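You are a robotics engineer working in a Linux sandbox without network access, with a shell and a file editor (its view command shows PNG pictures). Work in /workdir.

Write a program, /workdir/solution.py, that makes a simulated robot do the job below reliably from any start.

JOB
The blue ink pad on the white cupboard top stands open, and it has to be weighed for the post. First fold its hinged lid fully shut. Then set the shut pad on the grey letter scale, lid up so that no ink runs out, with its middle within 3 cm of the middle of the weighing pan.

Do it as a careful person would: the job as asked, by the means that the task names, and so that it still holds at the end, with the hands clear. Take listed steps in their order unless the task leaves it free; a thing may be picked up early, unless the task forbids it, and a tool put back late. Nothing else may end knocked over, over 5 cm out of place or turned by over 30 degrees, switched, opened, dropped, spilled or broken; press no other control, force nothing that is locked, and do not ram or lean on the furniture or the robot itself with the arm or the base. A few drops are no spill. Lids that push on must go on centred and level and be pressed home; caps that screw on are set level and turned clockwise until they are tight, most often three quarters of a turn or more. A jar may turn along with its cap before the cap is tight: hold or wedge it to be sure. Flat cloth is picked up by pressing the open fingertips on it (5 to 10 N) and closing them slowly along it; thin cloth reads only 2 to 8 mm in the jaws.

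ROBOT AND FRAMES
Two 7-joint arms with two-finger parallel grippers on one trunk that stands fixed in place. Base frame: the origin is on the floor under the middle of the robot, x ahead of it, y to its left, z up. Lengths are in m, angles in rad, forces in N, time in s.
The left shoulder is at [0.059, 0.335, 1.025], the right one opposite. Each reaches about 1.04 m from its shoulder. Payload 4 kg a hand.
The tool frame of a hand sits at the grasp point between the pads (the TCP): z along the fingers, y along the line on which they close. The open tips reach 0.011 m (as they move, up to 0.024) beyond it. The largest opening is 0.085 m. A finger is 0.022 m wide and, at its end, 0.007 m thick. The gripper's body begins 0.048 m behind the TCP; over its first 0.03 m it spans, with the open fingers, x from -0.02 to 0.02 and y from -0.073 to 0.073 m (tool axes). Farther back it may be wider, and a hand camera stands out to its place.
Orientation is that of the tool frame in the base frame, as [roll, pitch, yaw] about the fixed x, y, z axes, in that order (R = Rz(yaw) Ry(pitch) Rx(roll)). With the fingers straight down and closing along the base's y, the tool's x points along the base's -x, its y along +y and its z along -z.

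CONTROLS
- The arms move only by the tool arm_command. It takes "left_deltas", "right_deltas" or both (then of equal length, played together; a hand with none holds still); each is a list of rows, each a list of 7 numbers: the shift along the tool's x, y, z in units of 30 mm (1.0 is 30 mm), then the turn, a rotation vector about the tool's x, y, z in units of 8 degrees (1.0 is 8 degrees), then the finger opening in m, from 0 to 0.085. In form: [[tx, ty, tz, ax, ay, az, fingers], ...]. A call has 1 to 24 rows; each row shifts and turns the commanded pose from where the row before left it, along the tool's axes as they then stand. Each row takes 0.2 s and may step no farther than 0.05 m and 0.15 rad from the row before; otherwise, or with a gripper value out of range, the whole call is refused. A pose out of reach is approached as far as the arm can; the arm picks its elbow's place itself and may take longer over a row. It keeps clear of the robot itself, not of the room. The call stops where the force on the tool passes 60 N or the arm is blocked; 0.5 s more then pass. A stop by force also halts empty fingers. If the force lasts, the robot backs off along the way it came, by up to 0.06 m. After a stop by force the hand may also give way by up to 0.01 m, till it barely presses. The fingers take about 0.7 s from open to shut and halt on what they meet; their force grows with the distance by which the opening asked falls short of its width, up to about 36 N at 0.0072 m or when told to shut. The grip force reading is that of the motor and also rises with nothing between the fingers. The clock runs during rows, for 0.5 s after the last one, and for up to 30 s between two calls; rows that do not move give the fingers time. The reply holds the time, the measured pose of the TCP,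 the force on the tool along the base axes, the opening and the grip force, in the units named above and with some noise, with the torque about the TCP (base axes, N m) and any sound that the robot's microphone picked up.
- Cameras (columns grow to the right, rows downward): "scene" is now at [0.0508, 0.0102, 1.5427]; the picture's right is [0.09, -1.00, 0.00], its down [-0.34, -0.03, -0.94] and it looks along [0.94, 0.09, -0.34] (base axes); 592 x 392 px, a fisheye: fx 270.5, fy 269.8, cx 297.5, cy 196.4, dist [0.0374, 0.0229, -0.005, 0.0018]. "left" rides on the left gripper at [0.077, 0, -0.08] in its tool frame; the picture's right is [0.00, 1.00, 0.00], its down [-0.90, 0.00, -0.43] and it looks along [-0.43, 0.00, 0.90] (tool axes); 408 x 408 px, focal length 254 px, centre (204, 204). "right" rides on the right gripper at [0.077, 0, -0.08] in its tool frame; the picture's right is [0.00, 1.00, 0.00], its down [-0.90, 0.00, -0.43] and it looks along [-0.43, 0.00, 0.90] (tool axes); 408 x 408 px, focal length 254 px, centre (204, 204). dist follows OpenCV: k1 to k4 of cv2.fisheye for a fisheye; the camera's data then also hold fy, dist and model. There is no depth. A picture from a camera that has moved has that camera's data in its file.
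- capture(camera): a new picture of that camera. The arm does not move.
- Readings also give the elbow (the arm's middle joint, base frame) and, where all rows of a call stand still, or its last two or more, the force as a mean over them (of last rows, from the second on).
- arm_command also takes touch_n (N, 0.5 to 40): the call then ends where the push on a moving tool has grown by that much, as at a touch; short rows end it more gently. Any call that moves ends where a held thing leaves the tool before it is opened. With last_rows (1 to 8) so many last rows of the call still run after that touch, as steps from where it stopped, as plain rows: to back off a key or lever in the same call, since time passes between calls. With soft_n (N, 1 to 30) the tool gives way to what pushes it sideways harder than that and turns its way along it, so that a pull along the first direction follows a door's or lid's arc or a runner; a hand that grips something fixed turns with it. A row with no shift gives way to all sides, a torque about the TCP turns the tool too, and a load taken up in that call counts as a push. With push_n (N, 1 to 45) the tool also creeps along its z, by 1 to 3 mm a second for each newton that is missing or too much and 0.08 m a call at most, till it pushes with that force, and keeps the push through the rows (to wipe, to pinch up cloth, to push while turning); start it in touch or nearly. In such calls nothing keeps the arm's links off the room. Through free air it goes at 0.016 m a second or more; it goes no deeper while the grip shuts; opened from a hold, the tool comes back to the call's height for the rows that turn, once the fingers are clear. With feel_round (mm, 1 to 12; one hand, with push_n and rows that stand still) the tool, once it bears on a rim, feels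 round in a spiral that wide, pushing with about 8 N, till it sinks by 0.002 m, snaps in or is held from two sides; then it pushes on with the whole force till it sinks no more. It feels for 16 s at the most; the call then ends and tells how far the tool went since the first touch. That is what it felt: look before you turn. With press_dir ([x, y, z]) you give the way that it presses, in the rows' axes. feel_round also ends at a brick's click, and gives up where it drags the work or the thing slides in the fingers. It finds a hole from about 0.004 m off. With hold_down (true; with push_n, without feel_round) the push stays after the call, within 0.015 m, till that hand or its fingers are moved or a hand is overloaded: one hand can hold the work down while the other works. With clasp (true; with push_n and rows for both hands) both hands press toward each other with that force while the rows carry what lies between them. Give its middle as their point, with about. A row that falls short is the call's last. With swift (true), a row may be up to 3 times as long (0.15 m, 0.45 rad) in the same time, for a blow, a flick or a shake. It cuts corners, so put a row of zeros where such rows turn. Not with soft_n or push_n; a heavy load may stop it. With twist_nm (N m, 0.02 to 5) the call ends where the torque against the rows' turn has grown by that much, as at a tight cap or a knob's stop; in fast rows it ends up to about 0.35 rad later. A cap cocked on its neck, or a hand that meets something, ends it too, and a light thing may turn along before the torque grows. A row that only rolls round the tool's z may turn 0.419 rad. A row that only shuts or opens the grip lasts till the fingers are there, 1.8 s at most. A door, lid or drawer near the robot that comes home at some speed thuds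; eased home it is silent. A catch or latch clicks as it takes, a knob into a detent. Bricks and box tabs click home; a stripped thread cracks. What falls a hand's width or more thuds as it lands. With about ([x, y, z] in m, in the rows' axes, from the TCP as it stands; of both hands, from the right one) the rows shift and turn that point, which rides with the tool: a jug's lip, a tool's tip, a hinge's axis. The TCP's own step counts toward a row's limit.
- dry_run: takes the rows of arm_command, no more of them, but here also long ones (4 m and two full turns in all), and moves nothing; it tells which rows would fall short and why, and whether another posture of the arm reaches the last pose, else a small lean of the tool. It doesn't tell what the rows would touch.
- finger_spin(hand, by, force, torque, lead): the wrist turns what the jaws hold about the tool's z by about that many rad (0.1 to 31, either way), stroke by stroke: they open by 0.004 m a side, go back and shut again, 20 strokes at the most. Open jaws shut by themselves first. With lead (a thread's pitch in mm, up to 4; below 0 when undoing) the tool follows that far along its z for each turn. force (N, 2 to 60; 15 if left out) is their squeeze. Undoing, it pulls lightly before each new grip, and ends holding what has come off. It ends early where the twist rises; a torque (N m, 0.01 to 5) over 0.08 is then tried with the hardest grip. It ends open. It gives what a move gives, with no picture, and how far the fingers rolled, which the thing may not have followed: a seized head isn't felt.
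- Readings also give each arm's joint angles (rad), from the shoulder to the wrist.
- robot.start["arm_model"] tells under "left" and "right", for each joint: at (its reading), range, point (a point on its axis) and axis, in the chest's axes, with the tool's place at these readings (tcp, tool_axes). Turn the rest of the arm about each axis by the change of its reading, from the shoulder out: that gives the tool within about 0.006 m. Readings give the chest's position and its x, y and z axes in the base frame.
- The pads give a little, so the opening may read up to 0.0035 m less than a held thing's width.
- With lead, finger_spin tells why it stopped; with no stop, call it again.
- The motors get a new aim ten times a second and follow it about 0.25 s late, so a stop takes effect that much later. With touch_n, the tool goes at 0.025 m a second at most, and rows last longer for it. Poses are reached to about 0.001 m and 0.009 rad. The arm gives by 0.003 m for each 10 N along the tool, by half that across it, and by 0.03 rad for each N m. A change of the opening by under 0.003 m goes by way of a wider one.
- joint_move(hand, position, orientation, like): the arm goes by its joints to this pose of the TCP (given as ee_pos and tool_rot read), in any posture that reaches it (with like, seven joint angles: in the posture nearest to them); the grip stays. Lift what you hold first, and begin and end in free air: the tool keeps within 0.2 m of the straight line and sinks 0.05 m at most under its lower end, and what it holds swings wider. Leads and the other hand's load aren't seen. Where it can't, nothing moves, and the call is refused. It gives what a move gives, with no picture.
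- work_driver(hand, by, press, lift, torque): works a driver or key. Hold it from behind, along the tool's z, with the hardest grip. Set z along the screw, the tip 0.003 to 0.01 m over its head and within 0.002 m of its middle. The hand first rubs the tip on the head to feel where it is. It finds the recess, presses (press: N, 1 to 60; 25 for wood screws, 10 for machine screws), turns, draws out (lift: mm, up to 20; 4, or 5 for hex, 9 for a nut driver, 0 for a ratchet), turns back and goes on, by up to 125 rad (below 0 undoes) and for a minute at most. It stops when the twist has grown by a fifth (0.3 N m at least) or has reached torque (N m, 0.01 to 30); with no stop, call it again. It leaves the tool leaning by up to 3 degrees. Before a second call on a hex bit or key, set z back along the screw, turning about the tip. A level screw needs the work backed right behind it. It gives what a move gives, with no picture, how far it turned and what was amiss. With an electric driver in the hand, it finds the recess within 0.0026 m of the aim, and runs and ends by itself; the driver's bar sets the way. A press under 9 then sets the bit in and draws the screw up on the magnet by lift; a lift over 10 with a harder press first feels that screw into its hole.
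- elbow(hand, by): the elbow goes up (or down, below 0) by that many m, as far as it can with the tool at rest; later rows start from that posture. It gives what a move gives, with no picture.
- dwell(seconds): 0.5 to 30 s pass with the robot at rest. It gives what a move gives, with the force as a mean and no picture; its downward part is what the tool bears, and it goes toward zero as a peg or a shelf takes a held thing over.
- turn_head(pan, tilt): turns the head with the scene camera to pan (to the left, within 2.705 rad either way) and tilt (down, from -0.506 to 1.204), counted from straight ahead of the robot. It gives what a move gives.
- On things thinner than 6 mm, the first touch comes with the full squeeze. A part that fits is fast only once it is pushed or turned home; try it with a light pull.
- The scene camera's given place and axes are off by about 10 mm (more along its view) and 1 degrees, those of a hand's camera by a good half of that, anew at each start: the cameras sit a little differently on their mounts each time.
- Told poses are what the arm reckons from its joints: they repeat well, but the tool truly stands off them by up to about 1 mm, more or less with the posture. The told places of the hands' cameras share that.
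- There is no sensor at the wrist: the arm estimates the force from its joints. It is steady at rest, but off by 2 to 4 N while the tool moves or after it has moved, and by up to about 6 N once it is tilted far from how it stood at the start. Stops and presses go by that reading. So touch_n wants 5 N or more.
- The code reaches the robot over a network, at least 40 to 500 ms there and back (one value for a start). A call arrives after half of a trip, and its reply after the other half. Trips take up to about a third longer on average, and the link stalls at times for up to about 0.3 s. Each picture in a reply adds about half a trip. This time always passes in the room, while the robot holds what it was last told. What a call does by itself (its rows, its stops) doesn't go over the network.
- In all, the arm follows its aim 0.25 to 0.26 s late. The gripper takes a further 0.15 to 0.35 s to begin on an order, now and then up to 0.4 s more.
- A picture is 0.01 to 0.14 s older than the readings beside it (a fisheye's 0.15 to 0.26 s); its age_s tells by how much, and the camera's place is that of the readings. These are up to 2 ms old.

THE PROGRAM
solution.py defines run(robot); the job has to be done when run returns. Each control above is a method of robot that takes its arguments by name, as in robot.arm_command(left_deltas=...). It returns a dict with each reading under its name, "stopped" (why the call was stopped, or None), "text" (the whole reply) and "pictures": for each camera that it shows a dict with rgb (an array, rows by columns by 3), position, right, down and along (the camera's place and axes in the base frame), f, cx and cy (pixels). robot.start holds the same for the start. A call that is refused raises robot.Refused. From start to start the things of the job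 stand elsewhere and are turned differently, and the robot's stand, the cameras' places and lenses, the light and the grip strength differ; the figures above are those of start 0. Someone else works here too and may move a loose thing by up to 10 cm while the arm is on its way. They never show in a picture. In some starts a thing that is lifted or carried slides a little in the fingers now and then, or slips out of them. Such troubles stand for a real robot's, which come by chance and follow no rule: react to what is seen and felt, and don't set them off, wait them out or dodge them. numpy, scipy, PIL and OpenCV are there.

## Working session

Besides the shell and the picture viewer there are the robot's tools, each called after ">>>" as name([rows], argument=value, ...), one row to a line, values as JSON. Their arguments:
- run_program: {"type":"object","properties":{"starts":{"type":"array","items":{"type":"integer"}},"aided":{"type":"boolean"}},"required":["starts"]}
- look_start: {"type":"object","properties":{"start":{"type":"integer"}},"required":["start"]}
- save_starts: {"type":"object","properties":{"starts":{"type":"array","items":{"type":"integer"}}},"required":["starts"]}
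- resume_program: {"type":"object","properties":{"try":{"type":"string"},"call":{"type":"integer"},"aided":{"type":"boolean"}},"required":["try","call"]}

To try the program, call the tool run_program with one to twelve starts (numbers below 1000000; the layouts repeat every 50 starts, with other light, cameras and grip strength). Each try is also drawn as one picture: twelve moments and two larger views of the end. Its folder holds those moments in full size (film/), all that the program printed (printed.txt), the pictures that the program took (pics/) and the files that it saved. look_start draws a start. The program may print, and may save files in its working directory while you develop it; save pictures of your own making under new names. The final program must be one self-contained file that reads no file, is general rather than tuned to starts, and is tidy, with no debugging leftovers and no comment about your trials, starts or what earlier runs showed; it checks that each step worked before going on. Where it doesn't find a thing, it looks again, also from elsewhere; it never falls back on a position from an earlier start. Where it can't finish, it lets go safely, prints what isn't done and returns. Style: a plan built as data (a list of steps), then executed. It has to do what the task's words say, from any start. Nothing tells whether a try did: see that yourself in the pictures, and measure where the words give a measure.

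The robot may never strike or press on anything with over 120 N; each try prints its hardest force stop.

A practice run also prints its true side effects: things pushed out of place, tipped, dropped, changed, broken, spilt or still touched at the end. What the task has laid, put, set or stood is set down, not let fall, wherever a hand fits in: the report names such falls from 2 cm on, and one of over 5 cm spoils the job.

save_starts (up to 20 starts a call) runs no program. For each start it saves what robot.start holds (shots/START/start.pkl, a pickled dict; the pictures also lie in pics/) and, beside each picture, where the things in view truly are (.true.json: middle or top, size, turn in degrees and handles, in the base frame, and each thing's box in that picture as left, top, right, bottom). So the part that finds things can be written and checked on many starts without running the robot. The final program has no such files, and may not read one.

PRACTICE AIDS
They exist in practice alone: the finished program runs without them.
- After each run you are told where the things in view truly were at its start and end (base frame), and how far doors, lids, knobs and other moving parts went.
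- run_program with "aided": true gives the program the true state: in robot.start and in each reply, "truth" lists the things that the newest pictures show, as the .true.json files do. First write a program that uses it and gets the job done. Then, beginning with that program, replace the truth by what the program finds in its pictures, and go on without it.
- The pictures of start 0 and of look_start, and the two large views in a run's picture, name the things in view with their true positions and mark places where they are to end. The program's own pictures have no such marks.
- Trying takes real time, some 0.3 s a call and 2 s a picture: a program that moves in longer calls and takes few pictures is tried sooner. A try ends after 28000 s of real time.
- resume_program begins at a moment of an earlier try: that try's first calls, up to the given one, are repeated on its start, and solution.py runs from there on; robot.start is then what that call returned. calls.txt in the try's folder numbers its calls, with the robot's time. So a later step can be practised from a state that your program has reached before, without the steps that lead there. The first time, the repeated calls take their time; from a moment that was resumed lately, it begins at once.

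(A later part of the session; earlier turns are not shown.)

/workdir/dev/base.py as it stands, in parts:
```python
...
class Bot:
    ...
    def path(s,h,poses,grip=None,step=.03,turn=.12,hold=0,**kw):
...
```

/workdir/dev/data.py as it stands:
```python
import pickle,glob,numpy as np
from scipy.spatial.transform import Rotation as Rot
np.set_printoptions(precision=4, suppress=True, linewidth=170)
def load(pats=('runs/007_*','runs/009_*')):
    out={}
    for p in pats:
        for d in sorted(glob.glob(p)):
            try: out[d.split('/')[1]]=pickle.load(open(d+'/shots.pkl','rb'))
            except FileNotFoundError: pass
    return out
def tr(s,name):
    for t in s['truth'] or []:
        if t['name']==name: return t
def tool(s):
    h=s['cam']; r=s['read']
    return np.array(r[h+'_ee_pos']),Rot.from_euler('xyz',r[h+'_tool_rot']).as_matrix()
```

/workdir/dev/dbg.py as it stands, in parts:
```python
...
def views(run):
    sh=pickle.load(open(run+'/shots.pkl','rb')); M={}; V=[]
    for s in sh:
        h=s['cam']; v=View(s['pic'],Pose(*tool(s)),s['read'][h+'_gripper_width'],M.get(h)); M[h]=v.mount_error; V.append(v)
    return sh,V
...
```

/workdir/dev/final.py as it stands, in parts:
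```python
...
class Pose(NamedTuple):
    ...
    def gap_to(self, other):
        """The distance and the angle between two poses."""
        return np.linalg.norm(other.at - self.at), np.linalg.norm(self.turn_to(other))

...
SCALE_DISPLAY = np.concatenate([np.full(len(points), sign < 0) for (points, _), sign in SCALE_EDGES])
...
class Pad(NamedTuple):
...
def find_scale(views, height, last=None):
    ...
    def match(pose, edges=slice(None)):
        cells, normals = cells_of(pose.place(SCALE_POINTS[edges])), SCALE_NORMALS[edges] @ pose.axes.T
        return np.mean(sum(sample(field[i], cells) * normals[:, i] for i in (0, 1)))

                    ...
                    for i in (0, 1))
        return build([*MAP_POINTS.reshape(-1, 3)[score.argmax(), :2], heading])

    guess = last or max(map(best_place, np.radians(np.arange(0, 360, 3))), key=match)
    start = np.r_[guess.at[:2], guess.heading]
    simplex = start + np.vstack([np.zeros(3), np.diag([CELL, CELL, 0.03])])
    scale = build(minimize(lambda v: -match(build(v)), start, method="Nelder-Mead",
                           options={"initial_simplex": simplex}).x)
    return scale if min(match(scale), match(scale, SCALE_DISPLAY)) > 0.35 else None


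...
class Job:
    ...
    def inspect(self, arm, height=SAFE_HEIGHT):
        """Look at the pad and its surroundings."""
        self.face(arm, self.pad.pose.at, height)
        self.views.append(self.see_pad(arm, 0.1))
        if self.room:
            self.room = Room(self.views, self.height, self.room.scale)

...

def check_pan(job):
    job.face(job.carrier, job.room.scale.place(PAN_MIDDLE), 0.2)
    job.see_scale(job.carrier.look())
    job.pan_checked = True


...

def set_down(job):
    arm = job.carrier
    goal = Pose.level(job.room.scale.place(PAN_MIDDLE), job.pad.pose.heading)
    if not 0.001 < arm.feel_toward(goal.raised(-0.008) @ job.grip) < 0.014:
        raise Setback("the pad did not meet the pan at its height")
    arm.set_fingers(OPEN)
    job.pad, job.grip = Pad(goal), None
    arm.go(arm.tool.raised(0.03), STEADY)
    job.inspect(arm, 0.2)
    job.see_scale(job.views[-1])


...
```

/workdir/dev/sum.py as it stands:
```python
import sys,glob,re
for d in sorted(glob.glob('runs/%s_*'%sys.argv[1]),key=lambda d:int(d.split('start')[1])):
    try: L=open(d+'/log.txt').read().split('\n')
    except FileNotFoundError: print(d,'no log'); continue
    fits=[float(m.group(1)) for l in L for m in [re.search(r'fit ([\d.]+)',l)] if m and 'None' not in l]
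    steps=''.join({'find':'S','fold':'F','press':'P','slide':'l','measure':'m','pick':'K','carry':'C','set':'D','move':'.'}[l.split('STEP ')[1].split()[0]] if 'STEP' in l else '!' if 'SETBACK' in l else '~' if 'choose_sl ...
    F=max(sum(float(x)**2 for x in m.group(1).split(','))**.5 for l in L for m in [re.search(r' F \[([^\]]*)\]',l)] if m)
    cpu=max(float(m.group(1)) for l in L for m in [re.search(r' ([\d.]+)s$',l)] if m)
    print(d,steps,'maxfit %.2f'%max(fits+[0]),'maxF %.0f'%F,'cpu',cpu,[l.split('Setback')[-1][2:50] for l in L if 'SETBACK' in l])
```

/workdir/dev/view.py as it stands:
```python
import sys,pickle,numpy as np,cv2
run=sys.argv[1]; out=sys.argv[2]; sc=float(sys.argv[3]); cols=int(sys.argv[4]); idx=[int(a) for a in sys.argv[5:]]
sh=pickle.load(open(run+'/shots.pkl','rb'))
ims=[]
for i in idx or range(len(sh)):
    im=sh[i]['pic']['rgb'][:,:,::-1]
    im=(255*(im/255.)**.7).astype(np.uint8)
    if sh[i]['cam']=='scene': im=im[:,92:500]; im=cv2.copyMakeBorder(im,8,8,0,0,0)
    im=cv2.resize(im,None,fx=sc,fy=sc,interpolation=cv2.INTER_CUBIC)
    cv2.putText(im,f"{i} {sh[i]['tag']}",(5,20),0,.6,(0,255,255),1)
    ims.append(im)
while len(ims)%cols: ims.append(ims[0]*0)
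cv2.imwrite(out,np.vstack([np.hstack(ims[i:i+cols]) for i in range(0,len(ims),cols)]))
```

>>> run_program(starts=[68,69,71,73,74,75,77,78,79,83,84,85])

```text
start 68: the program ran to its end; ended at 116 s after 75 calls; force stops 0; side effects: none; picture: runs/014_start68/film.png
truly, at the start (base frame, m): ink pad lid middle [0.79, -0.089, 0.848], turned to 95.1 degrees (shut 0.0, open 170.0); ink pad middle [0.745, -0.089, 0.807], turned -90.0 degrees; letter scale pan top [0.806, 0.214, 0.818], turned -90.0 degrees; letter scale tare button middle [0.702, 0.159, 0.819], slid to -0.0 (shut 0.0, open 0.002)
truly, at the end (base frame, m): ink pad lid middle [0.807, 0.216, 0.833], turned to -0.0 degrees (shut 0.0, open 170.0); ink pad middle [0.808, 0.217, 0.825], turned -21.0 degrees; letter scale pan top [0.806, 0.214, 0.818], turned -90.0 degrees; pickup card middle [0.74, -0.36, 0.8], turned 0.0 degrees; new tape roll middle [0.758, -0.51, 0.824], turned 0.0 degrees; letter scale tare button middle [0.702, 0.159, 0.819], slid to -0.0 (shut 0.0, open 0.002); letter scale middle [0.788, 0.214, 0.809], turned -90.0 degrees
truly, parts that move: ink pad lid turns from 0 (shut) to 170 (open) degrees: 95.1 at the start, -0 to 95.1 on the way, -0 at the end; letter scale tare button slides from 0 (shut) to 2 (open) mm: -0 at the start, -0 to -0 on the way, -0 at the end; top supply cupboard drawer slides from 0 (shut) to 308 (open) mm: 0 at the start, 0 to 0 on the way, 0 at the end; left supply cupboard door turns from 0 (shut) to 108 (open) degrees: 0 at the start, 0 to 0 on the way, 0 at the end
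Done: the pad is shut and lies 0 mm from the middle of the pan.

start 69: the program ran to its end; ended at 103 s after 61 calls; force stops 0; side effects: none; picture: runs/014_start69/film.png
truly, at the start (base frame, m): ink pad lid middle [0.732, -0.084, 0.848], turned to 95.1 degrees (shut 0.0, open 170.0); ink pad middle [0.687, -0.084, 0.807], turned -90.0 degrees; letter scale pan top [0.756, 0.092, 0.818], turned -90.0 degrees; pickup card middle [0.69, -0.36, 0.8], turned 0.0 degrees; letter scale middle [0.738, 0.092, 0.809], turned -90.0 degrees; new tape roll middle [0.708, -0.51, 0.824], turned 0.0 degrees
truly, at the end (base frame, m): ink pad lid middle [0.758, 0.096, 0.833], turned to -0.0 degrees (shut 0.0, open 170.0); ink pad middle [0.758, 0.097, 0.825], turned -19.0 degrees; letter scale pan top [0.756, 0.092, 0.818], turned -90.0 degrees; pickup card middle [0.69, -0.36, 0.8], turned 0.0 degrees; new tape roll middle [0.708, -0.51, 0.824], turned 0.0 degrees; teaspoon middle [0.698, -0.615, 0.807], turned 3.0 degrees; letter scale middle [0.738, 0.092, 0.809], turned -90.0 degrees; red-edged seal sticker middle [0.879, -0.472, 0.828], turned -82.0 degrees; letter scale tare button middle [0.652, 0.037, 0.819], slid to -0.0 (shut 0.0, open 0.002)
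truly, parts that move: ink pad lid turns from 0 (shut) to 170 (open) degrees: 95.1 at the start, -0 to 95.1 on the way, -0 at the end; letter scale tare button slides from 0 (shut) to 2 (open) mm: -0 at the start, -0 to -0 on the way, -0 at the end; top supply cupboard drawer slides from 0 (shut) to 308 (open) mm: 0 at the start, 0 to 0 on the way, 0 at the end; left supply cupboard door turns from 0 (shut) to 108 (open) degrees: 0 at the start, 0 to 0 on the way, 0 at the end
Done: the pad is shut and lies 3 mm from the middle of the pan.

start 71: the program ran to its end; ended at 144 s after 92 calls; force stops 0; side effects: none; picture: runs/014_start71/film.png
truly, at the start (base frame, m): ink pad lid middle [0.938, -0.032, 0.848], turned to 95.1 degrees (shut 0.0, open 170.0); ink pad middle [0.893, -0.032, 0.807], turned -90.0 degrees; letter scale pan top [0.882, 0.19, 0.818], turned -90.0 degrees; letter scale tare button middle [0.778, 0.135, 0.819], slid to -0.0 (shut 0.0, open 0.002); letter scale middle [0.864, 0.19, 0.809], turned -90.0 degrees
truly, at the end (base frame, m): ink pad lid middle [0.885, 0.19, 0.833], turned to -0.0 degrees (shut 0.0, open 170.0); ink pad middle [0.886, 0.191, 0.825], turned -22.0 degrees; letter scale pan top [0.882, 0.19, 0.818], turned -90.0 degrees; pickup card middle [0.74, -0.31, 0.8], turned 0.0 degrees; new tape roll middle [0.758, -0.46, 0.824], turned 0.0 degrees; teaspoon middle [0.748, -0.565, 0.807], turned 3.0 degrees; letter scale tare button middle [0.778, 0.135, 0.819], slid to -0.0 (shut 0.0, open 0.002)
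truly, parts that move: ink pad lid turns from 0 (shut) to 170 (open) degrees: 95.1 at the start, -0 to 95.1 on the way, -0 at the end; letter scale tare button slides from 0 (shut) to 2 (open) mm: -0 at the start, -0 to -0 on the way, -0 at the end; top supply cupboard drawer slides from 0 (shut) to 308 (open) mm: 0 at the start, 0 to 0 on the way, 0 at the end
Done: the pad is shut and lies 2 mm from the middle of the pan.

start 73: the program ran to its end; ended at 158 s after 93 calls; force stops 0; side effects: none; picture: runs/014_start73/film.png
truly, at the start (base frame, m): ink pad lid middle [0.835, -0.268, 0.848], turned to 95.1 degrees (shut 0.0, open 170.0); ink pad middle [0.79, -0.268, 0.807], turned -90.0 degrees; letter scale pan top [0.756, 0.129, 0.818], turned -90.0 degrees; letter scale tare button middle [0.652, 0.074, 0.819], slid to -0.0 (shut 0.0, open 0.002); letter scale middle [0.738, 0.129, 0.809], turned -90.0 degrees; pickup card middle [0.69, -0.41, 0.8], turned 0.0 degrees; new tape roll middle [0.708, -0.56, 0.824], turned 0.0 degrees; rubber stamp middle [0.858, -0.051, 0.839], turned -90.0 degrees
truly, at the end (base frame, m): ink pad lid middle [0.759, 0.131, 0.833], turned to -0.0 degrees (shut 0.0, open 170.0); ink pad middle [0.76, 0.132, 0.825], turned -28.0 degrees; letter scale pan top [0.756, 0.129, 0.818], turned -90.0 degrees; pickup card middle [0.69, -0.41, 0.8], turned 0.0 degrees; new tape roll middle [0.708, -0.56, 0.824], turned 0.0 degrees; letter scale tare button middle [0.652, 0.074, 0.819], slid to -0.0 (shut 0.0, open 0.002); letter scale middle [0.738, 0.129, 0.809], turned -90.0 degrees
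truly, parts that move: ink pad lid turns from 0 (shut) to 170 (open) degrees: 95.1 at the start, -0 to 95.1 on the way, -0 at the end; letter scale tare button slides from 0 (shut) to 2 (open) mm: -0 at the start, -0 to -0 on the way, -0 at the end; top supply cupboard drawer slides from 0 (shut) to 308 (open) mm: 0 at the start, 0 to 0 on the way, 0 at the end
Could not slide the pad to where it can be taken: the fingers did not meet the lid at its shut height.
Done: the pad is shut and lies 1 mm from the middle of the pan.

start 74: the program ran to its end; ended at 134 s after 71 calls; force stops 0; side effects: none; picture: runs/014_start74/film.png
truly, at the start (base frame, m): ink pad lid middle [0.878, -0.031, 0.848], turned to 95.1 degrees (shut 0.0, open 170.0); ink pad middle [0.833, -0.031, 0.807], turned -90.0 degrees; letter scale pan top [0.806, 0.218, 0.818], turned -90.0 degrees; letter scale tare button middle [0.702, 0.163, 0.819], slid to -0.0 (shut 0.0, open 0.002); letter scale middle [0.788, 0.218, 0.809], turned -90.0 degrees; pickup card middle [0.74, -0.36, 0.8], turned 0.0 degrees; new tape roll middle [0.758, -0.51, 0.824], turned 0.0 degrees
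truly, at the end (base frame, m): ink pad lid middle [0.808, 0.221, 0.833], turned to -0.0 degrees (shut 0.0, open 170.0); ink pad middle [0.808, 0.221, 0.825], turned -20.0 degrees; letter scale pan top [0.806, 0.218, 0.818], turned -90.0 degrees; pickup card middle [0.74, -0.36, 0.8], turned 0.0 degrees; letter scale tare button middle [0.702, 0.163, 0.819], slid to -0.0 (shut 0.0, open 0.002); new tape roll middle [0.758, -0.51, 0.824], turned 0.0 degrees; letter scale middle [0.788, 0.218, 0.809], turned -90.0 degrees
truly, parts that move: ink pad lid turns from 0 (shut) to 170 (open) degrees: 95.1 at the start, -0 to 95.1 on the way, -0 at the end; letter scale tare button slides from 0 (shut) to 2 (open) mm: -0 at the start, -0 to -0 on the way, -0 at the end; top supply cupboard drawer slides from 0 (shut) to 308 (open) mm: 0 at the start, 0 to 0 on the way, 0 at the end; left supply cupboard door turns from 0 (shut) to 108 (open) degrees: 0 at the start, 0 to 0 on the way, 0 at the end
Done: the pad is shut and lies 1 mm from the middle of the pan.

start 75: the program ran to its end; ended at 104 s after 65 calls; force stops 0; side effects: none; picture: runs/014_start75/film.png
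truly, at the start (base frame, m): ink pad lid middle [0.723, -0.252, 0.848], turned to 95.1 degrees (shut 0.0, open 170.0); ink pad middle [0.678, -0.252, 0.807], turned -90.0 degrees; letter scale pan top [0.842, 0.09, 0.818], turned -90.0 degrees; letter scale tare button middle [0.738, 0.035, 0.819], slid to -0.0 (shut 0.0, open 0.002); letter scale middle [0.824, 0.09, 0.809], turned -90.0 degrees; pickup card middle [0.69, -0.41, 0.8], turned 0.0 degrees
truly, at the end (base frame, m): ink pad lid middle [0.845, 0.092, 0.833], turned to -0.0 degrees (shut 0.0, open 170.0); ink pad middle [0.846, 0.093, 0.825], turned -28.0 degrees; letter scale pan top [0.842, 0.09, 0.818], turned -90.0 degrees; pickup card middle [0.69, -0.41, 0.8], turned 0.0 degrees; new tape roll middle [0.708, -0.56, 0.824], turned 0.0 degrees
truly, parts that move: ink pad lid turns from 0 (shut) to 170 (open) degrees: 95.1 at the start, -0 to 95.1 on the way, -0 at the end; letter scale tare button slides from 0 (shut) to 2 (open) mm: -0 at the start, -0 to -0 on the way, -0 at the end; top supply cupboard drawer slides from 0 (shut) to 308 (open) mm: 0 at the start, 0 to 0 on the way, 0 at the end
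Done: the pad is shut and lies 2 mm from the middle of the pan.

start 77: the program ran to its end; ended at 119 s after 78 calls; force stops 0; side effects: none; picture: runs/014_start77/film.png
truly, at the start (base frame, m): ink pad lid middle [0.867, -0.115, 0.848], turned to 95.1 degrees (shut 0.0, open 170.0); ink pad middle [0.822, -0.115, 0.807], turned -90.0 degrees; letter scale pan top [0.806, 0.22, 0.818], turned -90.0 degrees; letter scale tare button middle [0.702, 0.165, 0.819], slid to -0.0 (shut 0.0, open 0.002); letter scale middle [0.788, 0.22, 0.809], turned -90.0 degrees; pickup card middle [0.74, -0.31, 0.8], turned 0.0 degrees
truly, at the end (base frame, m): ink pad lid middle [0.806, 0.219, 0.833], turned to -0.0 degrees (shut 0.0, open 170.0); ink pad middle [0.807, 0.22, 0.825], turned -21.0 degrees; letter scale pan top [0.806, 0.22, 0.818], turned -90.0 degrees; new tape roll middle [0.758, -0.46, 0.824], turned 0.0 degrees; pickup card middle [0.74, -0.31, 0.8], turned 0.0 degrees; letter scale tare button middle [0.702, 0.165, 0.819], slid to -0.0 (shut 0.0, open 0.002); letter scale middle [0.788, 0.22, 0.809], turned -90.0 degrees; teaspoon middle [0.748, -0.565, 0.807], turned 3.0 degrees
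truly, parts that move: ink pad lid turns from 0 (shut) to 170 (open) degrees: 95.1 at the start, -0 to 95.1 on the way, -0 at the end; letter scale tare button slides from 0 (shut) to 2 (open) mm: -0 at the start, -0 to -0 on the way, -0 at the end; top supply cupboard drawer slides from 0 (shut) to 308 (open) mm: 0 at the start, 0 to 0 on the way, 0 at the end; left supply cupboard door turns from 0 (shut) to 108 (open) degrees: 0 at the start, 0 to 0 on the way, 0 at the end
Done: the pad is shut and lies 2 mm from the middle of the pan.

start 78: the program ran to its end; ended at 138 s after 75 calls; force stops 0; side effects: none; picture: runs/014_start78/film.png
truly, at the start (base frame, m): ink pad lid middle [0.768, -0.17, 0.848], turned to 95.1 degrees (shut 0.0, open 170.0); ink pad middle [0.723, -0.17, 0.807], turned -90.0 degrees; letter scale pan top [0.857, 0.14, 0.818], turned -90.0 degrees; pickup card middle [0.74, -0.36, 0.8], turned 0.0 degrees; letter scale tare button middle [0.753, 0.085, 0.819], slid to -0.0 (shut 0.0, open 0.002); new tape roll middle [0.758, -0.51, 0.824], turned 0.0 degrees
truly, at the end (base frame, m): ink pad lid middle [0.858, 0.14, 0.833], turned to -0.0 degrees (shut 0.0, open 170.0); ink pad middle [0.859, 0.141, 0.825], turned -25.0 degrees; letter scale pan top [0.857, 0.14, 0.818], turned -90.0 degrees; pickup card middle [0.74, -0.36, 0.8], turned 0.0 degrees; new tape roll middle [0.758, -0.51, 0.824], turned 0.0 degrees; letter scale tare button middle [0.753, 0.085, 0.819], slid to -0.0 (shut 0.0, open 0.002)
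truly, parts that move: ink pad lid turns from 0 (shut) to 170 (open) degrees: 95.1 at the start, -0 to 95.1 on the way, -0 at the end; letter scale tare button slides from 0 (shut) to 2 (open) mm: -0 at the start, -0 to -0 on the way, -0 at the end; top supply cupboard drawer slides from 0 (shut) to 308 (open) mm: 0 at the start, 0 to 0 on the way, 0 at the end
Done: the pad is shut and lies 2 mm from the middle of the pan.

start 79: the program ran to its end; ended at 113 s after 76 calls; force stops 0; side effects: none; picture: runs/014_start79/film.png
truly, at the start (base frame, m): ink pad lid middle [0.809, -0.158, 0.848], turned to 95.1 degrees (shut 0.0, open 170.0); ink pad middle [0.764, -0.158, 0.807], turned -90.0 degrees; letter scale pan top [0.9, 0.19, 0.818], turned -90.0 degrees; letter scale tare button middle [0.796, 0.135, 0.819], slid to -0.0 (shut 0.0, open 0.002); letter scale middle [0.882, 0.19, 0.809], turned -90.0 degrees
truly, at the end (base frame, m): ink pad lid middle [0.904, 0.19, 0.833], turned to -0.0 degrees (shut 0.0, open 170.0); ink pad middle [0.904, 0.191, 0.825], turned -21.0 degrees; letter scale pan top [0.9, 0.19, 0.818], turned -90.0 degrees; new tape roll middle [0.758, -0.46, 0.824], turned 0.0 degrees; pickup card middle [0.74, -0.31, 0.8], turned 0.0 degrees; teaspoon middle [0.748, -0.565, 0.807], turned 3.0 degrees; letter scale tare button middle [0.796, 0.135, 0.819], slid to -0.0 (shut 0.0, open 0.002)
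truly, parts that move: ink pad lid turns from 0 (shut) to 170 (open) degrees: 95.1 at the start, -0 to 95.1 on the way, -0 at the end; letter scale tare button slides from 0 (shut) to 2 (open) mm: -0 at the start, -0 to -0 on the way, -0 at the end; top supply cupboard drawer slides from 0 (shut) to 308 (open) mm: 0 at the start, 0 to 0 on the way, 0 at the end
Done: the pad is shut and lies 3 mm from the middle of the pan.

start 83: the program ran to its end; ended at 122 s after 78 calls; force stops 0; side effects: none; picture: runs/014_start83/film.png
truly, at the start (base frame, m): ink pad lid middle [0.933, -0.118, 0.848], turned to 95.1 degrees (shut 0.0, open 170.0); ink pad middle [0.888, -0.118, 0.807], turned -90.0 degrees; letter scale pan top [0.873, 0.14, 0.818], turned -90.0 degrees; letter scale tare button middle [0.769, 0.085, 0.819], slid to -0.0 (shut 0.0, open 0.002)
truly, at the end (base frame, m): ink pad lid middle [0.877, 0.143, 0.833], turned to -0.0 degrees (shut 0.0, open 170.0); ink pad middle [0.877, 0.144, 0.825], turned -25.0 degrees; letter scale pan top [0.873, 0.14, 0.818], turned -90.0 degrees; pickup card middle [0.74, -0.36, 0.8], turned 0.0 degrees; new tape roll middle [0.758, -0.51, 0.824], turned 0.0 degrees
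truly, parts that move: ink pad lid turns from 0 (shut) to 170 (open) degrees: 95.1 at the start, -0 to 95.1 on the way, -0 at the end; letter scale tare button slides from 0 (shut) to 2 (open) mm: -0 at the start, -0 to -0 on the way, -0 at the end; top supply cupboard drawer slides from 0 (shut) to 308 (open) mm: 0 at the start, 0 to 0 on the way, 0 at the end; left supply cupboard door turns from 0 (shut) to 108 (open) degrees: 0 at the start, 0 to 0 on the way, 0 at the end
Done: the pad is shut and lies 2 mm from the middle of the pan.

start 84: the program ran to its end; ended at 113 s after 61 calls; force stops 0; side effects: none; picture: runs/014_start84/film.png
truly, at the start (base frame, m): ink pad lid middle [0.728, -0.121, 0.848], turned to 95.1 degrees (shut 0.0, open 170.0); ink pad middle [0.683, -0.121, 0.807], turned -90.0 degrees; letter scale pan top [0.806, 0.113, 0.818], turned -90.0 degrees; letter scale tare button middle [0.702, 0.058, 0.819], slid to -0.0 (shut 0.0, open 0.002); letter scale middle [0.788, 0.113, 0.809], turned -90.0 degrees
truly, at the end (base frame, m): ink pad lid middle [0.807, 0.114, 0.833], turned to -0.0 degrees (shut 0.0, open 170.0); ink pad middle [0.808, 0.115, 0.825], turned -28.0 degrees; letter scale pan top [0.806, 0.113, 0.818], turned -90.0 degrees; pickup card middle [0.74, -0.31, 0.8], turned 0.0 degrees; new tape roll middle [0.758, -0.46, 0.824], turned 0.0 degrees; teaspoon middle [0.748, -0.565, 0.807], turned 3.0 degrees; letter scale tare button middle [0.702, 0.058, 0.819], slid to -0.0 (shut 0.0, open 0.002)
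truly, parts that move: ink pad lid turns from 0 (shut) to 170 (open) degrees: 95.1 at the start, -0 to 95.1 on the way, -0 at the end; letter scale tare button slides from 0 (shut) to 2 (open) mm: -0 at the start, -0 to -0 on the way, -0 at the end; top supply cupboard drawer slides from 0 (shut) to 308 (open) mm: 0 at the start, 0 to 0 on the way, 0 at the end; left supply cupboard door turns from 0 (shut) to 108 (open) degrees: 0 at the start, 0 to 0 on the way, 0 at the end
Done: the pad is shut and lies 0 mm from the middle of the pan.

start 85: the program ran to its end; ended at 132 s after 72 calls; force stops 0; side effects: none; picture: runs/014_start85/film.png
truly, at the start (base frame, m): ink pad lid middle [0.875, -0.248, 0.848], turned to 95.1 degrees (shut 0.0, open 170.0); ink pad middle [0.83, -0.248, 0.807], turned -90.0 degrees; letter scale pan top [0.856, -0.001, 0.818], turned -90.0 degrees; pickup card middle [0.79, -0.41, 0.8], turned 0.0 degrees; new tape roll middle [0.808, -0.56, 0.824], turned 0.0 degrees; letter scale tare button middle [0.752, -0.056, 0.819], slid to -0.0 (shut 0.0, open 0.002)
truly, at the end (base frame, m): ink pad lid middle [0.858, 0.001, 0.833], turned to -0.0 degrees (shut 0.0, open 170.0); ink pad middle [0.859, 0.002, 0.825], turned -34.0 degrees; letter scale pan top [0.856, -0.001, 0.818], turned -90.0 degrees; pickup card middle [0.79, -0.41, 0.8], turned 0.0 degrees; new tape roll middle [0.808, -0.56, 0.824], turned 0.0 degrees
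truly, parts that move: ink pad lid turns from 0 (shut) to 170 (open) degrees: 95.1 at the start, -0 to 95.1 on the way, -0 at the end; letter scale tare button slides from 0 (shut) to 2 (open) mm: -0 at the start, -0 to -0 on the way, -0 at the end; top supply cupboard drawer slides from 0 (shut) to 308 (open) mm: 0 at the start, 0 to 0 on the way, 0 at the end; left supply cupboard door turns from 0 (shut) to 108 (open) degrees: 0 at the start, 0 to 0 on the way, 0 at the end
Done: the pad is shut and lies 1 mm from the middle of the pan.
```

```bash
cd /workdir; python3 dev/sum.py 014; for s in 73; do echo == $s; grep -v "   move" runs/014_start$s/log.txt | cut -c1-150 | head -70; grep -n -B9 -A3 SETBACK runs/014_start$s/log.txt | cut -c1-230; done
```

```text
runs/014_start68 SFPl~mKCD. maxfit 0.55 maxF 10 cpu 2.7 []
runs/014_start69 SFPmKCD. maxfit 0.46 maxF 7 cpu 2.5 []
runs/014_start71 SFPl~~mKCD. maxfit 0.45 maxF 14 cpu 3.4 []
runs/014_start73 SFPl~!Sl~mKCD. maxfit 0.66 maxF 15 cpu 3.2 ['the fingers did not meet the lid at its shut hei']
runs/014_start74 SFPl~mKCD. maxfit 0.40 maxF 10 cpu 3.2 []
runs/014_start75 SFPmKCD. maxfit 0.41 maxF 4 cpu 2.6 []
runs/014_start77 SFPl~mKCD. maxfit 0.48 maxF 10 cpu 3.5 []
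runs/014_start78 SFPl~mKCD. maxfit 0.45 maxF 14 cpu 2.9 []
runs/014_start79 SFPl~mKCD. maxfit 0.40 maxF 13 cpu 3.2 []
runs/014_start83 SFPl~mKCD. maxfit 0.38 maxF 11 cpu 3.3 []
runs/014_start84 SFPmKCD. maxfit 0.43 maxF 4 cpu 2.9 []
runs/014_start85 SFPl~mKCD. maxfit 0.51 maxF 12 cpu 3.4 []
== 73
   0.0 STEP find the pad and the scale
  18.5 mount left [-0.0056  0.0061 -0.0048  0.0061 -0.0061 -0.0021]
  18.5 look 0 left
  22.3 mount right [-0.0015  0.0034 -0.0047 -0.0086  0.0042  0.0092]
  22.3 look 1 right
  24.5 look 2 left
  26.5 look 3 right
  26.5   search_pad [ 0.7887 -0.2688  0.7937] hd -0.2 slant 0.0 lid 96.4 fit 0.34 2.5s
  35.1 look 4 right
  35.1   track_pad [ 0.7893 -0.268   0.7974] hd -0.2 slant 0.0 lid 95.9 fit 0.37 0.1s
  37.1 look 5 right
  37.1   track_pad [ 0.79   -0.2684  0.7986] hd -0.1 slant 0.0 lid 95.0 fit 0.66 0.1s
  37.1   find_scale (array([0.7596, 0.1324, 0.8166]), 0.8) 1.5s
  37.1 STEP fold the lid down
  37.1   choose_sweep 45 0.0s
  53.3 look 6 right
  53.3   track_pad [ 0.7894 -0.2682  0.7982] hd -0.1 slant 0.0 lid 0.0 fit 0.28 0.0s
  53.3 STEP press the lid fully shut
  57.0 look 7 right
  57.0   track_pad [ 0.7896 -0.2681  0.7995] hd -0.0 slant 0.0 lid 0.0 fit 0.34 0.0s
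  64.5 look 8 right
  64.5   track_pad [ 0.7901 -0.2683  0.7981] hd -0.2 slant 0.0 lid 0.0 fit 0.28 0.0s
  64.5 STEP slide the pad to where it can be taken
  64.5   choose_slide (array([ 0.7501, -0.2683,  0.7981]), 30) 0.1s
  68.3 look 9 right
  68.3   track_pad [ 0.7899 -0.2683  0.7994] hd -0.1 slant 0.0 lid 0.0 fit 0.29 0.0s
  72.5 SETBACK Setback('the fingers did not meet the lid at its shut height')
  74.1 STEP find the pad and the scale
  76.2 look 10 left
  80.9 look 11 right
  82.9 look 12 left
  84.9 look 13 right
  84.9   search_pad [ 0.8579 -0.2358  0.7981] hd 1.4 slant 0.0 lid 0.0 fit 0.18 3.2s
  93.8 look 14 right
  93.8   track_pad [ 0.8583 -0.237   0.7989] hd 1.1 slant 0.0 lid 0.0 fit 0.32 0.1s
  93.8   find_scale (array([0.7597, 0.1319, 0.8166]), 0.5) 1.5s
  93.8 STEP slide the pad to where it can be taken
  93.8   choose_slide (array([ 0.7983, -0.197 ,  0.7989]), 31) 0.2s
  98.8 look 15 right
  98.8   track_pad [ 0.859  -0.2368  0.7993] hd 1.6 slant 0.0 lid 0.0 fit 0.28 0.0s
 111.6 look 16 right
 111.6   track_pad [ 0.7994 -0.1957  0.7978] hd 24.1 slant 0.0 lid 0.0 fit 0.30 0.1s
 111.6 STEP measure the pan from close by
 118.0 look 17 left
 118.0   find_scale (array([0.7595, 0.1317, 0.8166]), 0.5) 0.1s
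 118.0 STEP pick the pad up
 123.6 look 18 left
 123.6   track_pad [ 0.8004 -0.1949  0.8023] hd 24.2 slant 0.0 lid 0.0 fit 0.38 0.0s
 126.2 look 19 left
 126.2   track_pad [ 0.8003 -0.1953  0.8016] hd 24.4 slant 0.0 lid 0.0 fit 0.40 0.1s
 129.4 look 20 left
 129.4   track_pad [ 0.8002 -0.1953  0.801 ] hd 24.4 slant 0.0 lid 0.0 fit 0.29 0.0s
 131.6 look 21 left
 131.6   track_pad [ 0.8005 -0.196   0.8012] hd 24.2 slant 0.0 lid 0.0 fit 0.25 0.1s
 133.5 look 22 left
 133.5   track_pad [ 0.8005 -0.1956  0.8368] hd 24.2 slant 0.0 lid 0.0 fit 0.21 0.1s
 133.5 STEP carry the pad over the pan
 133.5   choose_route [(array([0.74  , 0.0081, 0.8366]), 43), (array([0.7595, 0.1317, 0.8366]), 62)] 0.1s
 136.2 look 23 left
 136.2   track_pad [ 0.7804 -0.1283  0.8362] hd 30.5 slant 0.0 lid 0.0 fit 0.21 0.1s
 138.7 look 24 left
 138.7   track_pad [ 0.7598 -0.0602  0.8366] hd 36.7 slant 0.0 lid 0.0 fit 0.23 0.1s
 141.1 look 25 left
 141.1   track_pad [0.7399 0.008  0.8369] hd 43.3 slant 0.0 lid 0.0 fit 0.22 0.1s
 143.4 look 26 left
 143.4   track_pad [0.7497 0.0701 0.8356] hd 52.4 slant 0.0 lid 0.0 fit 0.19 0.1s
 145.6 look 27 left
 145.6   track_pad [0.7592 0.1317 0.8371] hd 62.1 slant 0.0 lid 0.0 fit 0.22 0.1s
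 145.6 STEP set the pad on the middle of the pan
 154.2 look 28 left
42-  64.5   track_pad [ 0.7901 -0.2683  0.7981] hd -0.2 slant 0.0 lid 0.0 fit 0.28 0.0s
43-  64.5 STEP slide the pad to where it can be taken
44-  64.5   choose_slide (array([ 0.7501, -0.2683,  0.7981]), 30) 0.1s
45-  67.2    move right [ 0.7862 -0.2686  0.9379] err 0.4mm 0.005 F [0.0, 1.4, -1.2] w 0.0852 q [ 0.1  0.7  0.   1.6  0.6  0.2 -0.6]  
46-  68.3    move right [ 0.7862 -0.2681  0.9147] err 1.2mm 0.008 F [1.4, 0.8, -0.1] w 0.0852 q [ 0.2  0.7  0.1  1.6  0.6  0.1 -0.7]  
47-  68.3 look 9 right
48-  68.3   track_pad [ 0.7899 -0.2683  0.7994] hd -0.1 slant 0.0 lid 0.0 fit 0.29 0.0s
49-  70.7    move right [ 0.7859 -0.2677  0.8461] err 0.9mm 0.002 F [0.3, 2.7, 0.0] w 0.0705 q [ 0.3  0.8  0.2  1.6  0.5 -0.1 -0.7]  
50-  72.5    move right [ 0.7861 -0.2689  0.8246] err 0.6mm 0.004 F [0.3, 2.7, -0.1] w 0.0705 q [ 0.3  0.9  0.3  1.6  0.5 -0.1 -0.7] {'touch_n': 6} 
51:  72.5 SETBACK Setback('the fingers did not meet the lid at its shut height')
52-  74.1    move right [ 0.7856 -0.2689  0.9398] err 0.7mm 0.002 F [-1.1, 2.6, -3.3] w 0.0705 q [ 0.1  0.7  0.   1.6  0.6  0.2 -0.7]  
53-  74.1 STEP find the pad and the scale
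54-  76.2    move left [0.6053 0.1689 1.165 ] err 1.3mm 0.002 F [1.4, 0.4, -0.9] w 0.0852 q [ 0.4  0.3  0.   1.3  0.2  1.1 -0.4]  
```

```bash
cd /workdir; cat dev/dbg.py; for r in runs/011_start52 runs/012_start81; do grep -v "   move" $r/log.txt | cut -c1-130 | grep -B6 -A8 SETBACK | head -18; done
```

```text
import sys; sys.path.insert(0,'dev')
from data import *
from final import *
def views(run):
    sh=pickle.load(open(run+'/shots.pkl','rb')); M={}; V=[]
    for s in sh:
        h=s['cam']; v=View(s['pic'],Pose(*tool(s)),s['read'][h+'_gripper_width'],M.get(h)); M[h]=v.mount_error; V.append(v)
    return sh,V
def true_pad(s):
    t=tr(s,'ink pad'); l=tr(s,'ink pad lid')
    return t and Pad(Pose.level(np.array(t['centre'])-[0,0,.007],np.radians(t['yaw']+90)),np.radians(max(l['now'],0)) if l else 0.)
def draw(s,v,pad=None,S=2):
    im=(255*np.clip(s['pic']['rgb']/140.,0,1)**.7).astype(np.uint8)[:,:,::-1]; im=cv2.resize(im,None,fx=S,fy=S)
    for m,c in((v.hand,(0,255,255)),(v.blue,(0,255,0))): cv2.drawContours(im,[k*S for k in cv2.findContours(m.astype(np.uint8),cv2.RETR_LIST,1)[0]],-1,c,1)
    for _,o in v.blue_outlines():
        for p in o: cv2.circle(im,tuple(((p+.5)*S).astype(int).tolist()),1,(0,0,255),-1)
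    return im
if __name__=='__main__':
    sh,V=views(sys.argv[1]); ims=[]
    for i in map(int,sys.argv[2:]):
        s,v=sh[i],V[i]; p=true_pad(s); ims.append(draw(s,v))
        if p:
            cov=v.cover(p.blocks())&~v.hand; print(i,'blue share',(v.blue&cov).sum()/cov.sum(),'rim shown',v.shows(p.pose.place(PAD_RIM)).mean(),[fit_pad(v,o,p,sh_)[0] for _,o in v.blue_outlines() for sh_ in(True,False)])
    cv2.imwrite('pics/dbg.png',np.hstack(ims))
 118.2 look 17 left ('truth', [0.759, -0.156, 0.845], 9.0, 0, 0.0)
 118.2   track_pad [ 0.7591 -0.1575  0.8372] hd 9.3 slant 0.3 lid 0.0 0.1s
 118.2 STEP carry the pad over the pan
 118.2   choose_route [(array([ 0.7593, -0.0417,  0.8376]), 33), (array([0.7596, 0.0742, 0.8376]), 57)] 0.1s
 120.2 look 18 left ('truth', [0.759, -0.098, 0.846], 21.0, 0, 0.0)
 120.2   track_pad [ 0.7589 -0.0995  0.8385] hd 21.2 slant 0.1 lid 0.0 0.1s
 122.5 SETBACK Setback('the pad slipped out of the fingers')
 126.4 STEP find the pad and the scale
 129.2 look 19 left ('truth', [0.762, -0.08, 0.807], 22.0, 0, -0.0)
 132.3 look 20 right ('truth', [0.762, -0.08, 0.807], 22.0, 0, -0.0)
 134.0 look 21 left ('truth', [0.762, -0.08, 0.807], 22.0, 0, -0.0)
 135.7 look 22 right ('truth', [0.762, -0.08, 0.807], 22.0, 0, -0.0)
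 135.7   search_pad [ 0.7612 -0.078   0.8025] hd 21.3 slant 2.3 lid 0.0 3.0s
 143.7 look 23 right ('truth', [0.762, -0.08, 0.807], 22.0, 0, -0.0)
 143.7   track_pad [ 0.763  -0.079   0.7989] hd 21.7 slant 0.4 lid 0.0 0.1s
--
 172.6 look 27 left ('truth', [0.763, -0.093, 0.807], 21.0, 0, -0.0)
 172.6   track_pad [ 0.7635 -0.0942  0.7995] hd 21.2 slant 0.2 lid 0.0 0.1s
  33.5   choose_sweep 52 0.0s
  50.9 look 6 right ('truth', [0.899, -0.12, 0.807], 0.0, 0, -0.0)
  50.9   track_pad [ 0.8991 -0.1181  0.7987] hd 0.1 slant 0.0 lid 0.0 fit 0.21 0.0s
  50.9 STEP press the lid fully shut
  57.6 look 7 right ('truth', [0.899, -0.12, 0.807], 0.0, 0, -0.0)
  57.6   track_pad [ 0.8987 -0.1185  0.7995] hd 0.1 slant 0.0 lid 0.0 fit 0.32 0.1s
  61.1 SETBACK Setback('the fingers did not meet the lid at its shut height')
  62.6 STEP find the pad and the scale
  64.7 look 8 left ('truth', [0.968, -0.129, 0.807], -1.0, 0, -0.0)
  68.4 look 9 right ('truth', [0.968, -0.129, 0.807], -1.0, 0, -0.0)
  70.3 look 10 left ('truth', [0.968, -0.129, 0.807], -1.0, 0, -0.0)
  72.2 look 11 right ('truth', [0.968, -0.129, 0.807], -1.0, 0, -0.0)
  72.2   search_pad [ 0.9692 -0.1314  0.7986] hd -0.9 slant 0.0 lid 0.0 fit 0.08 3.0s
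  81.7 look 12 right ('truth', [0.968, -0.129, 0.807], -1.0, 0, -0.0)
  81.7   track_pad [ 0.9679 -0.1264  0.7987] hd -0.8 slant 0.0 lid 0.0 fit 0.22 0.1s
```

```bash
cd /workdir; cat > dev/e3.py <<'E'
import sys,re; sys.path.insert(0,'dev')
from dbg import *
import final, inspect
src=inspect.getsource(final.find_scale).replace("return scale if min(match(scale), match(scale, SCALE_DISPLAY)) > 0.35 else None","return scale,match(scale),match(scale,SCALE_DISPLAY)")
ns=dict(vars(final)); exec(src,ns); fs=ns['find_scale']
for run in sorted(glob.glob('runs/01[34]_*')):
    sh,V=views(run)
    i0=max(i for i,s in enumerate(sh) if s['tag']=='check_pan')
    sc,m,d=fs([V[i0]],0.799)
    out=[]
    for i in range(i0+1,len(sh)):
        if sh[i]['tag'] in('carry','set_down'):
            s2,m2,d2=fs([V[i]],0.799,sc); out.append('%s %.2f/%.2f %2.0f'%(sh[i]['tag'][0],m2,d2,1000*sc.gap_to(s2)[0]))
    print(run[-2:],'%.2f/%.2f'%(m,d),' | '.join(out))
E
python3 dev/e3.py; python3 - <<'E'
import pickle
sh=pickle.load(open('/workdir/runs/014_start73/shots.pkl','rb')); print([(i,s['tag']) for i,s in enumerate(sh)][-8:])
E
python3 dev/view.py runs/014_start73 pics/v.png 1 4 24 25 26 27
```

```text
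51 0.66/0.78 c 0.00/0.00  0 | c 0.05/0.00 16 | c 0.06/0.00  7 | c 0.23/0.00  5 | s 0.68/0.79  0
53 0.72/0.75 c 0.06/0.00  8 | c 0.08/0.00  1 | c 0.23/0.00  4 | s 0.70/0.78  1
54 0.70/0.73 c 0.00/0.00  0 | c 0.00/0.00  0 | c 0.00/0.00  0 | c 0.10/0.00  2 | c 0.23/0.01  5 | s 0.70/0.71  1
55 0.58/0.71 c 0.04/0.00  7 | c 0.06/0.00  3 | c 0.19/0.00  5 | s 0.58/0.70  2
56 0.67/0.78 c 0.00/0.00  0 | c 0.00/0.00  0 | c 0.04/0.00 14 | c 0.07/0.01 14 | c 0.25/0.00  2 | s 0.70/0.79  0
58 0.67/0.71 c 0.00/0.00  0 | c 0.04/0.00 10 | c 0.08/0.00  2 | c 0.24/0.00  5 | s 0.67/0.70  1
61 0.68/0.77 c 0.04/0.00 19 | c 0.06/0.00  5 | c 0.09/0.00 10 | c 0.22/0.00  3 | s 0.67/0.77  0
62 0.70/0.80 c 0.00/0.00  0 | c 0.04/0.00 15 | c 0.06/0.00  5 | c 0.22/0.00  2 | s 0.70/0.78  0
63 0.68/0.76 c 0.00/0.00  0 | c 0.04/0.00  4 | c 0.08/0.00  5 | c 0.20/0.00  2 | s 0.68/0.77  1
64 0.59/0.77 c 0.00/0.00  0 | c 0.00/0.00  0 | c 0.06/0.00  4 | c 0.21/0.00  5 | s 0.58/0.76  0
65 0.72/0.74 c 0.04/0.00  5 | c 0.10/0.00  1 | c 0.21/0.00  3 | s 0.70/0.66  0
67 0.70/0.78 c 0.00/0.00  0 | c 0.05/0.00 13 | c 0.08/0.00  4 | c 0.25/0.00  3 | s 0.72/0.78  0
68 0.61/0.77 c 0.00/0.00  0 | c 0.05/0.00  7 | c 0.08/0.00  3 | c 0.18/0.00  6 | s 0.60/0.76  0
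69 0.69/0.79 c 0.03/0.00  6 | c 0.05/0.00  4 | c 0.22/0.00  4 | s 0.69/0.76  0
71 0.70/0.80 c 0.03/0.00  7 | c 0.04/0.00 11 | c 0.05/0.00  3 | c 0.23/0.00  3 | s 0.69/0.77  0
73 0.66/0.74 c 0.00/0.00  0 | c 0.00/0.00  0 | c 0.06/0.00 17 | c 0.07/0.00  2 | c 0.22/0.00  5 | s 0.67/0.75  1
74 0.62/0.79 c 0.00/0.00  0 | c 0.05/0.00  5 | c 0.06/0.00  4 | c 0.20/0.00  5 | s 0.60/0.76  1
75 0.66/0.68 c 0.00/0.00  0 | c 0.00/0.00  0 | c 0.02/0.00  9 | c 0.07/0.00  2 | c 0.22/0.00  4 | s 0.67/0.75  1
77 0.69/0.80 c 0.00/0.00  0 | c 0.07/0.00  4 | c 0.09/0.07  2 | c 0.23/0.01  3 | s 0.72/0.78  1
78 0.68/0.78 c 0.00/0.00  0 | c 0.04/0.00 10 | c 0.06/0.00  3 | c 0.23/0.00  5 | s 0.71/0.78  0
79 0.70/0.67 c 0.00/0.00  0 | c 0.00/0.00  0 | c 0.07/0.00  6 | c 0.10/0.05  2 | c 0.23/0.00  1 | s 0.70/0.70  1
83 0.70/0.77 c 0.00/0.00  0 | c 0.06/0.00  9 | c 0.06/0.00  2 | c 0.23/0.00  5 | s 0.70/0.76  0
84 0.66/0.72 c 0.00/0.00  0 | c 0.05/0.00 15 | c 0.07/0.00  0 | c 0.22/0.00  6 | s 0.66/0.70  0
85 0.70/0.78 c 0.05/0.00  8 | c 0.05/0.00  2 | c 0.21/0.00  2 | s 0.71/0.77  0
[(21, 'pick_up'), (22, 'pick_up'), (23, 'carry'), (24, 'carry'), (25, 'carry'), (26, 'carry'), (27, 'carry'), (28, 'set_down')]
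```

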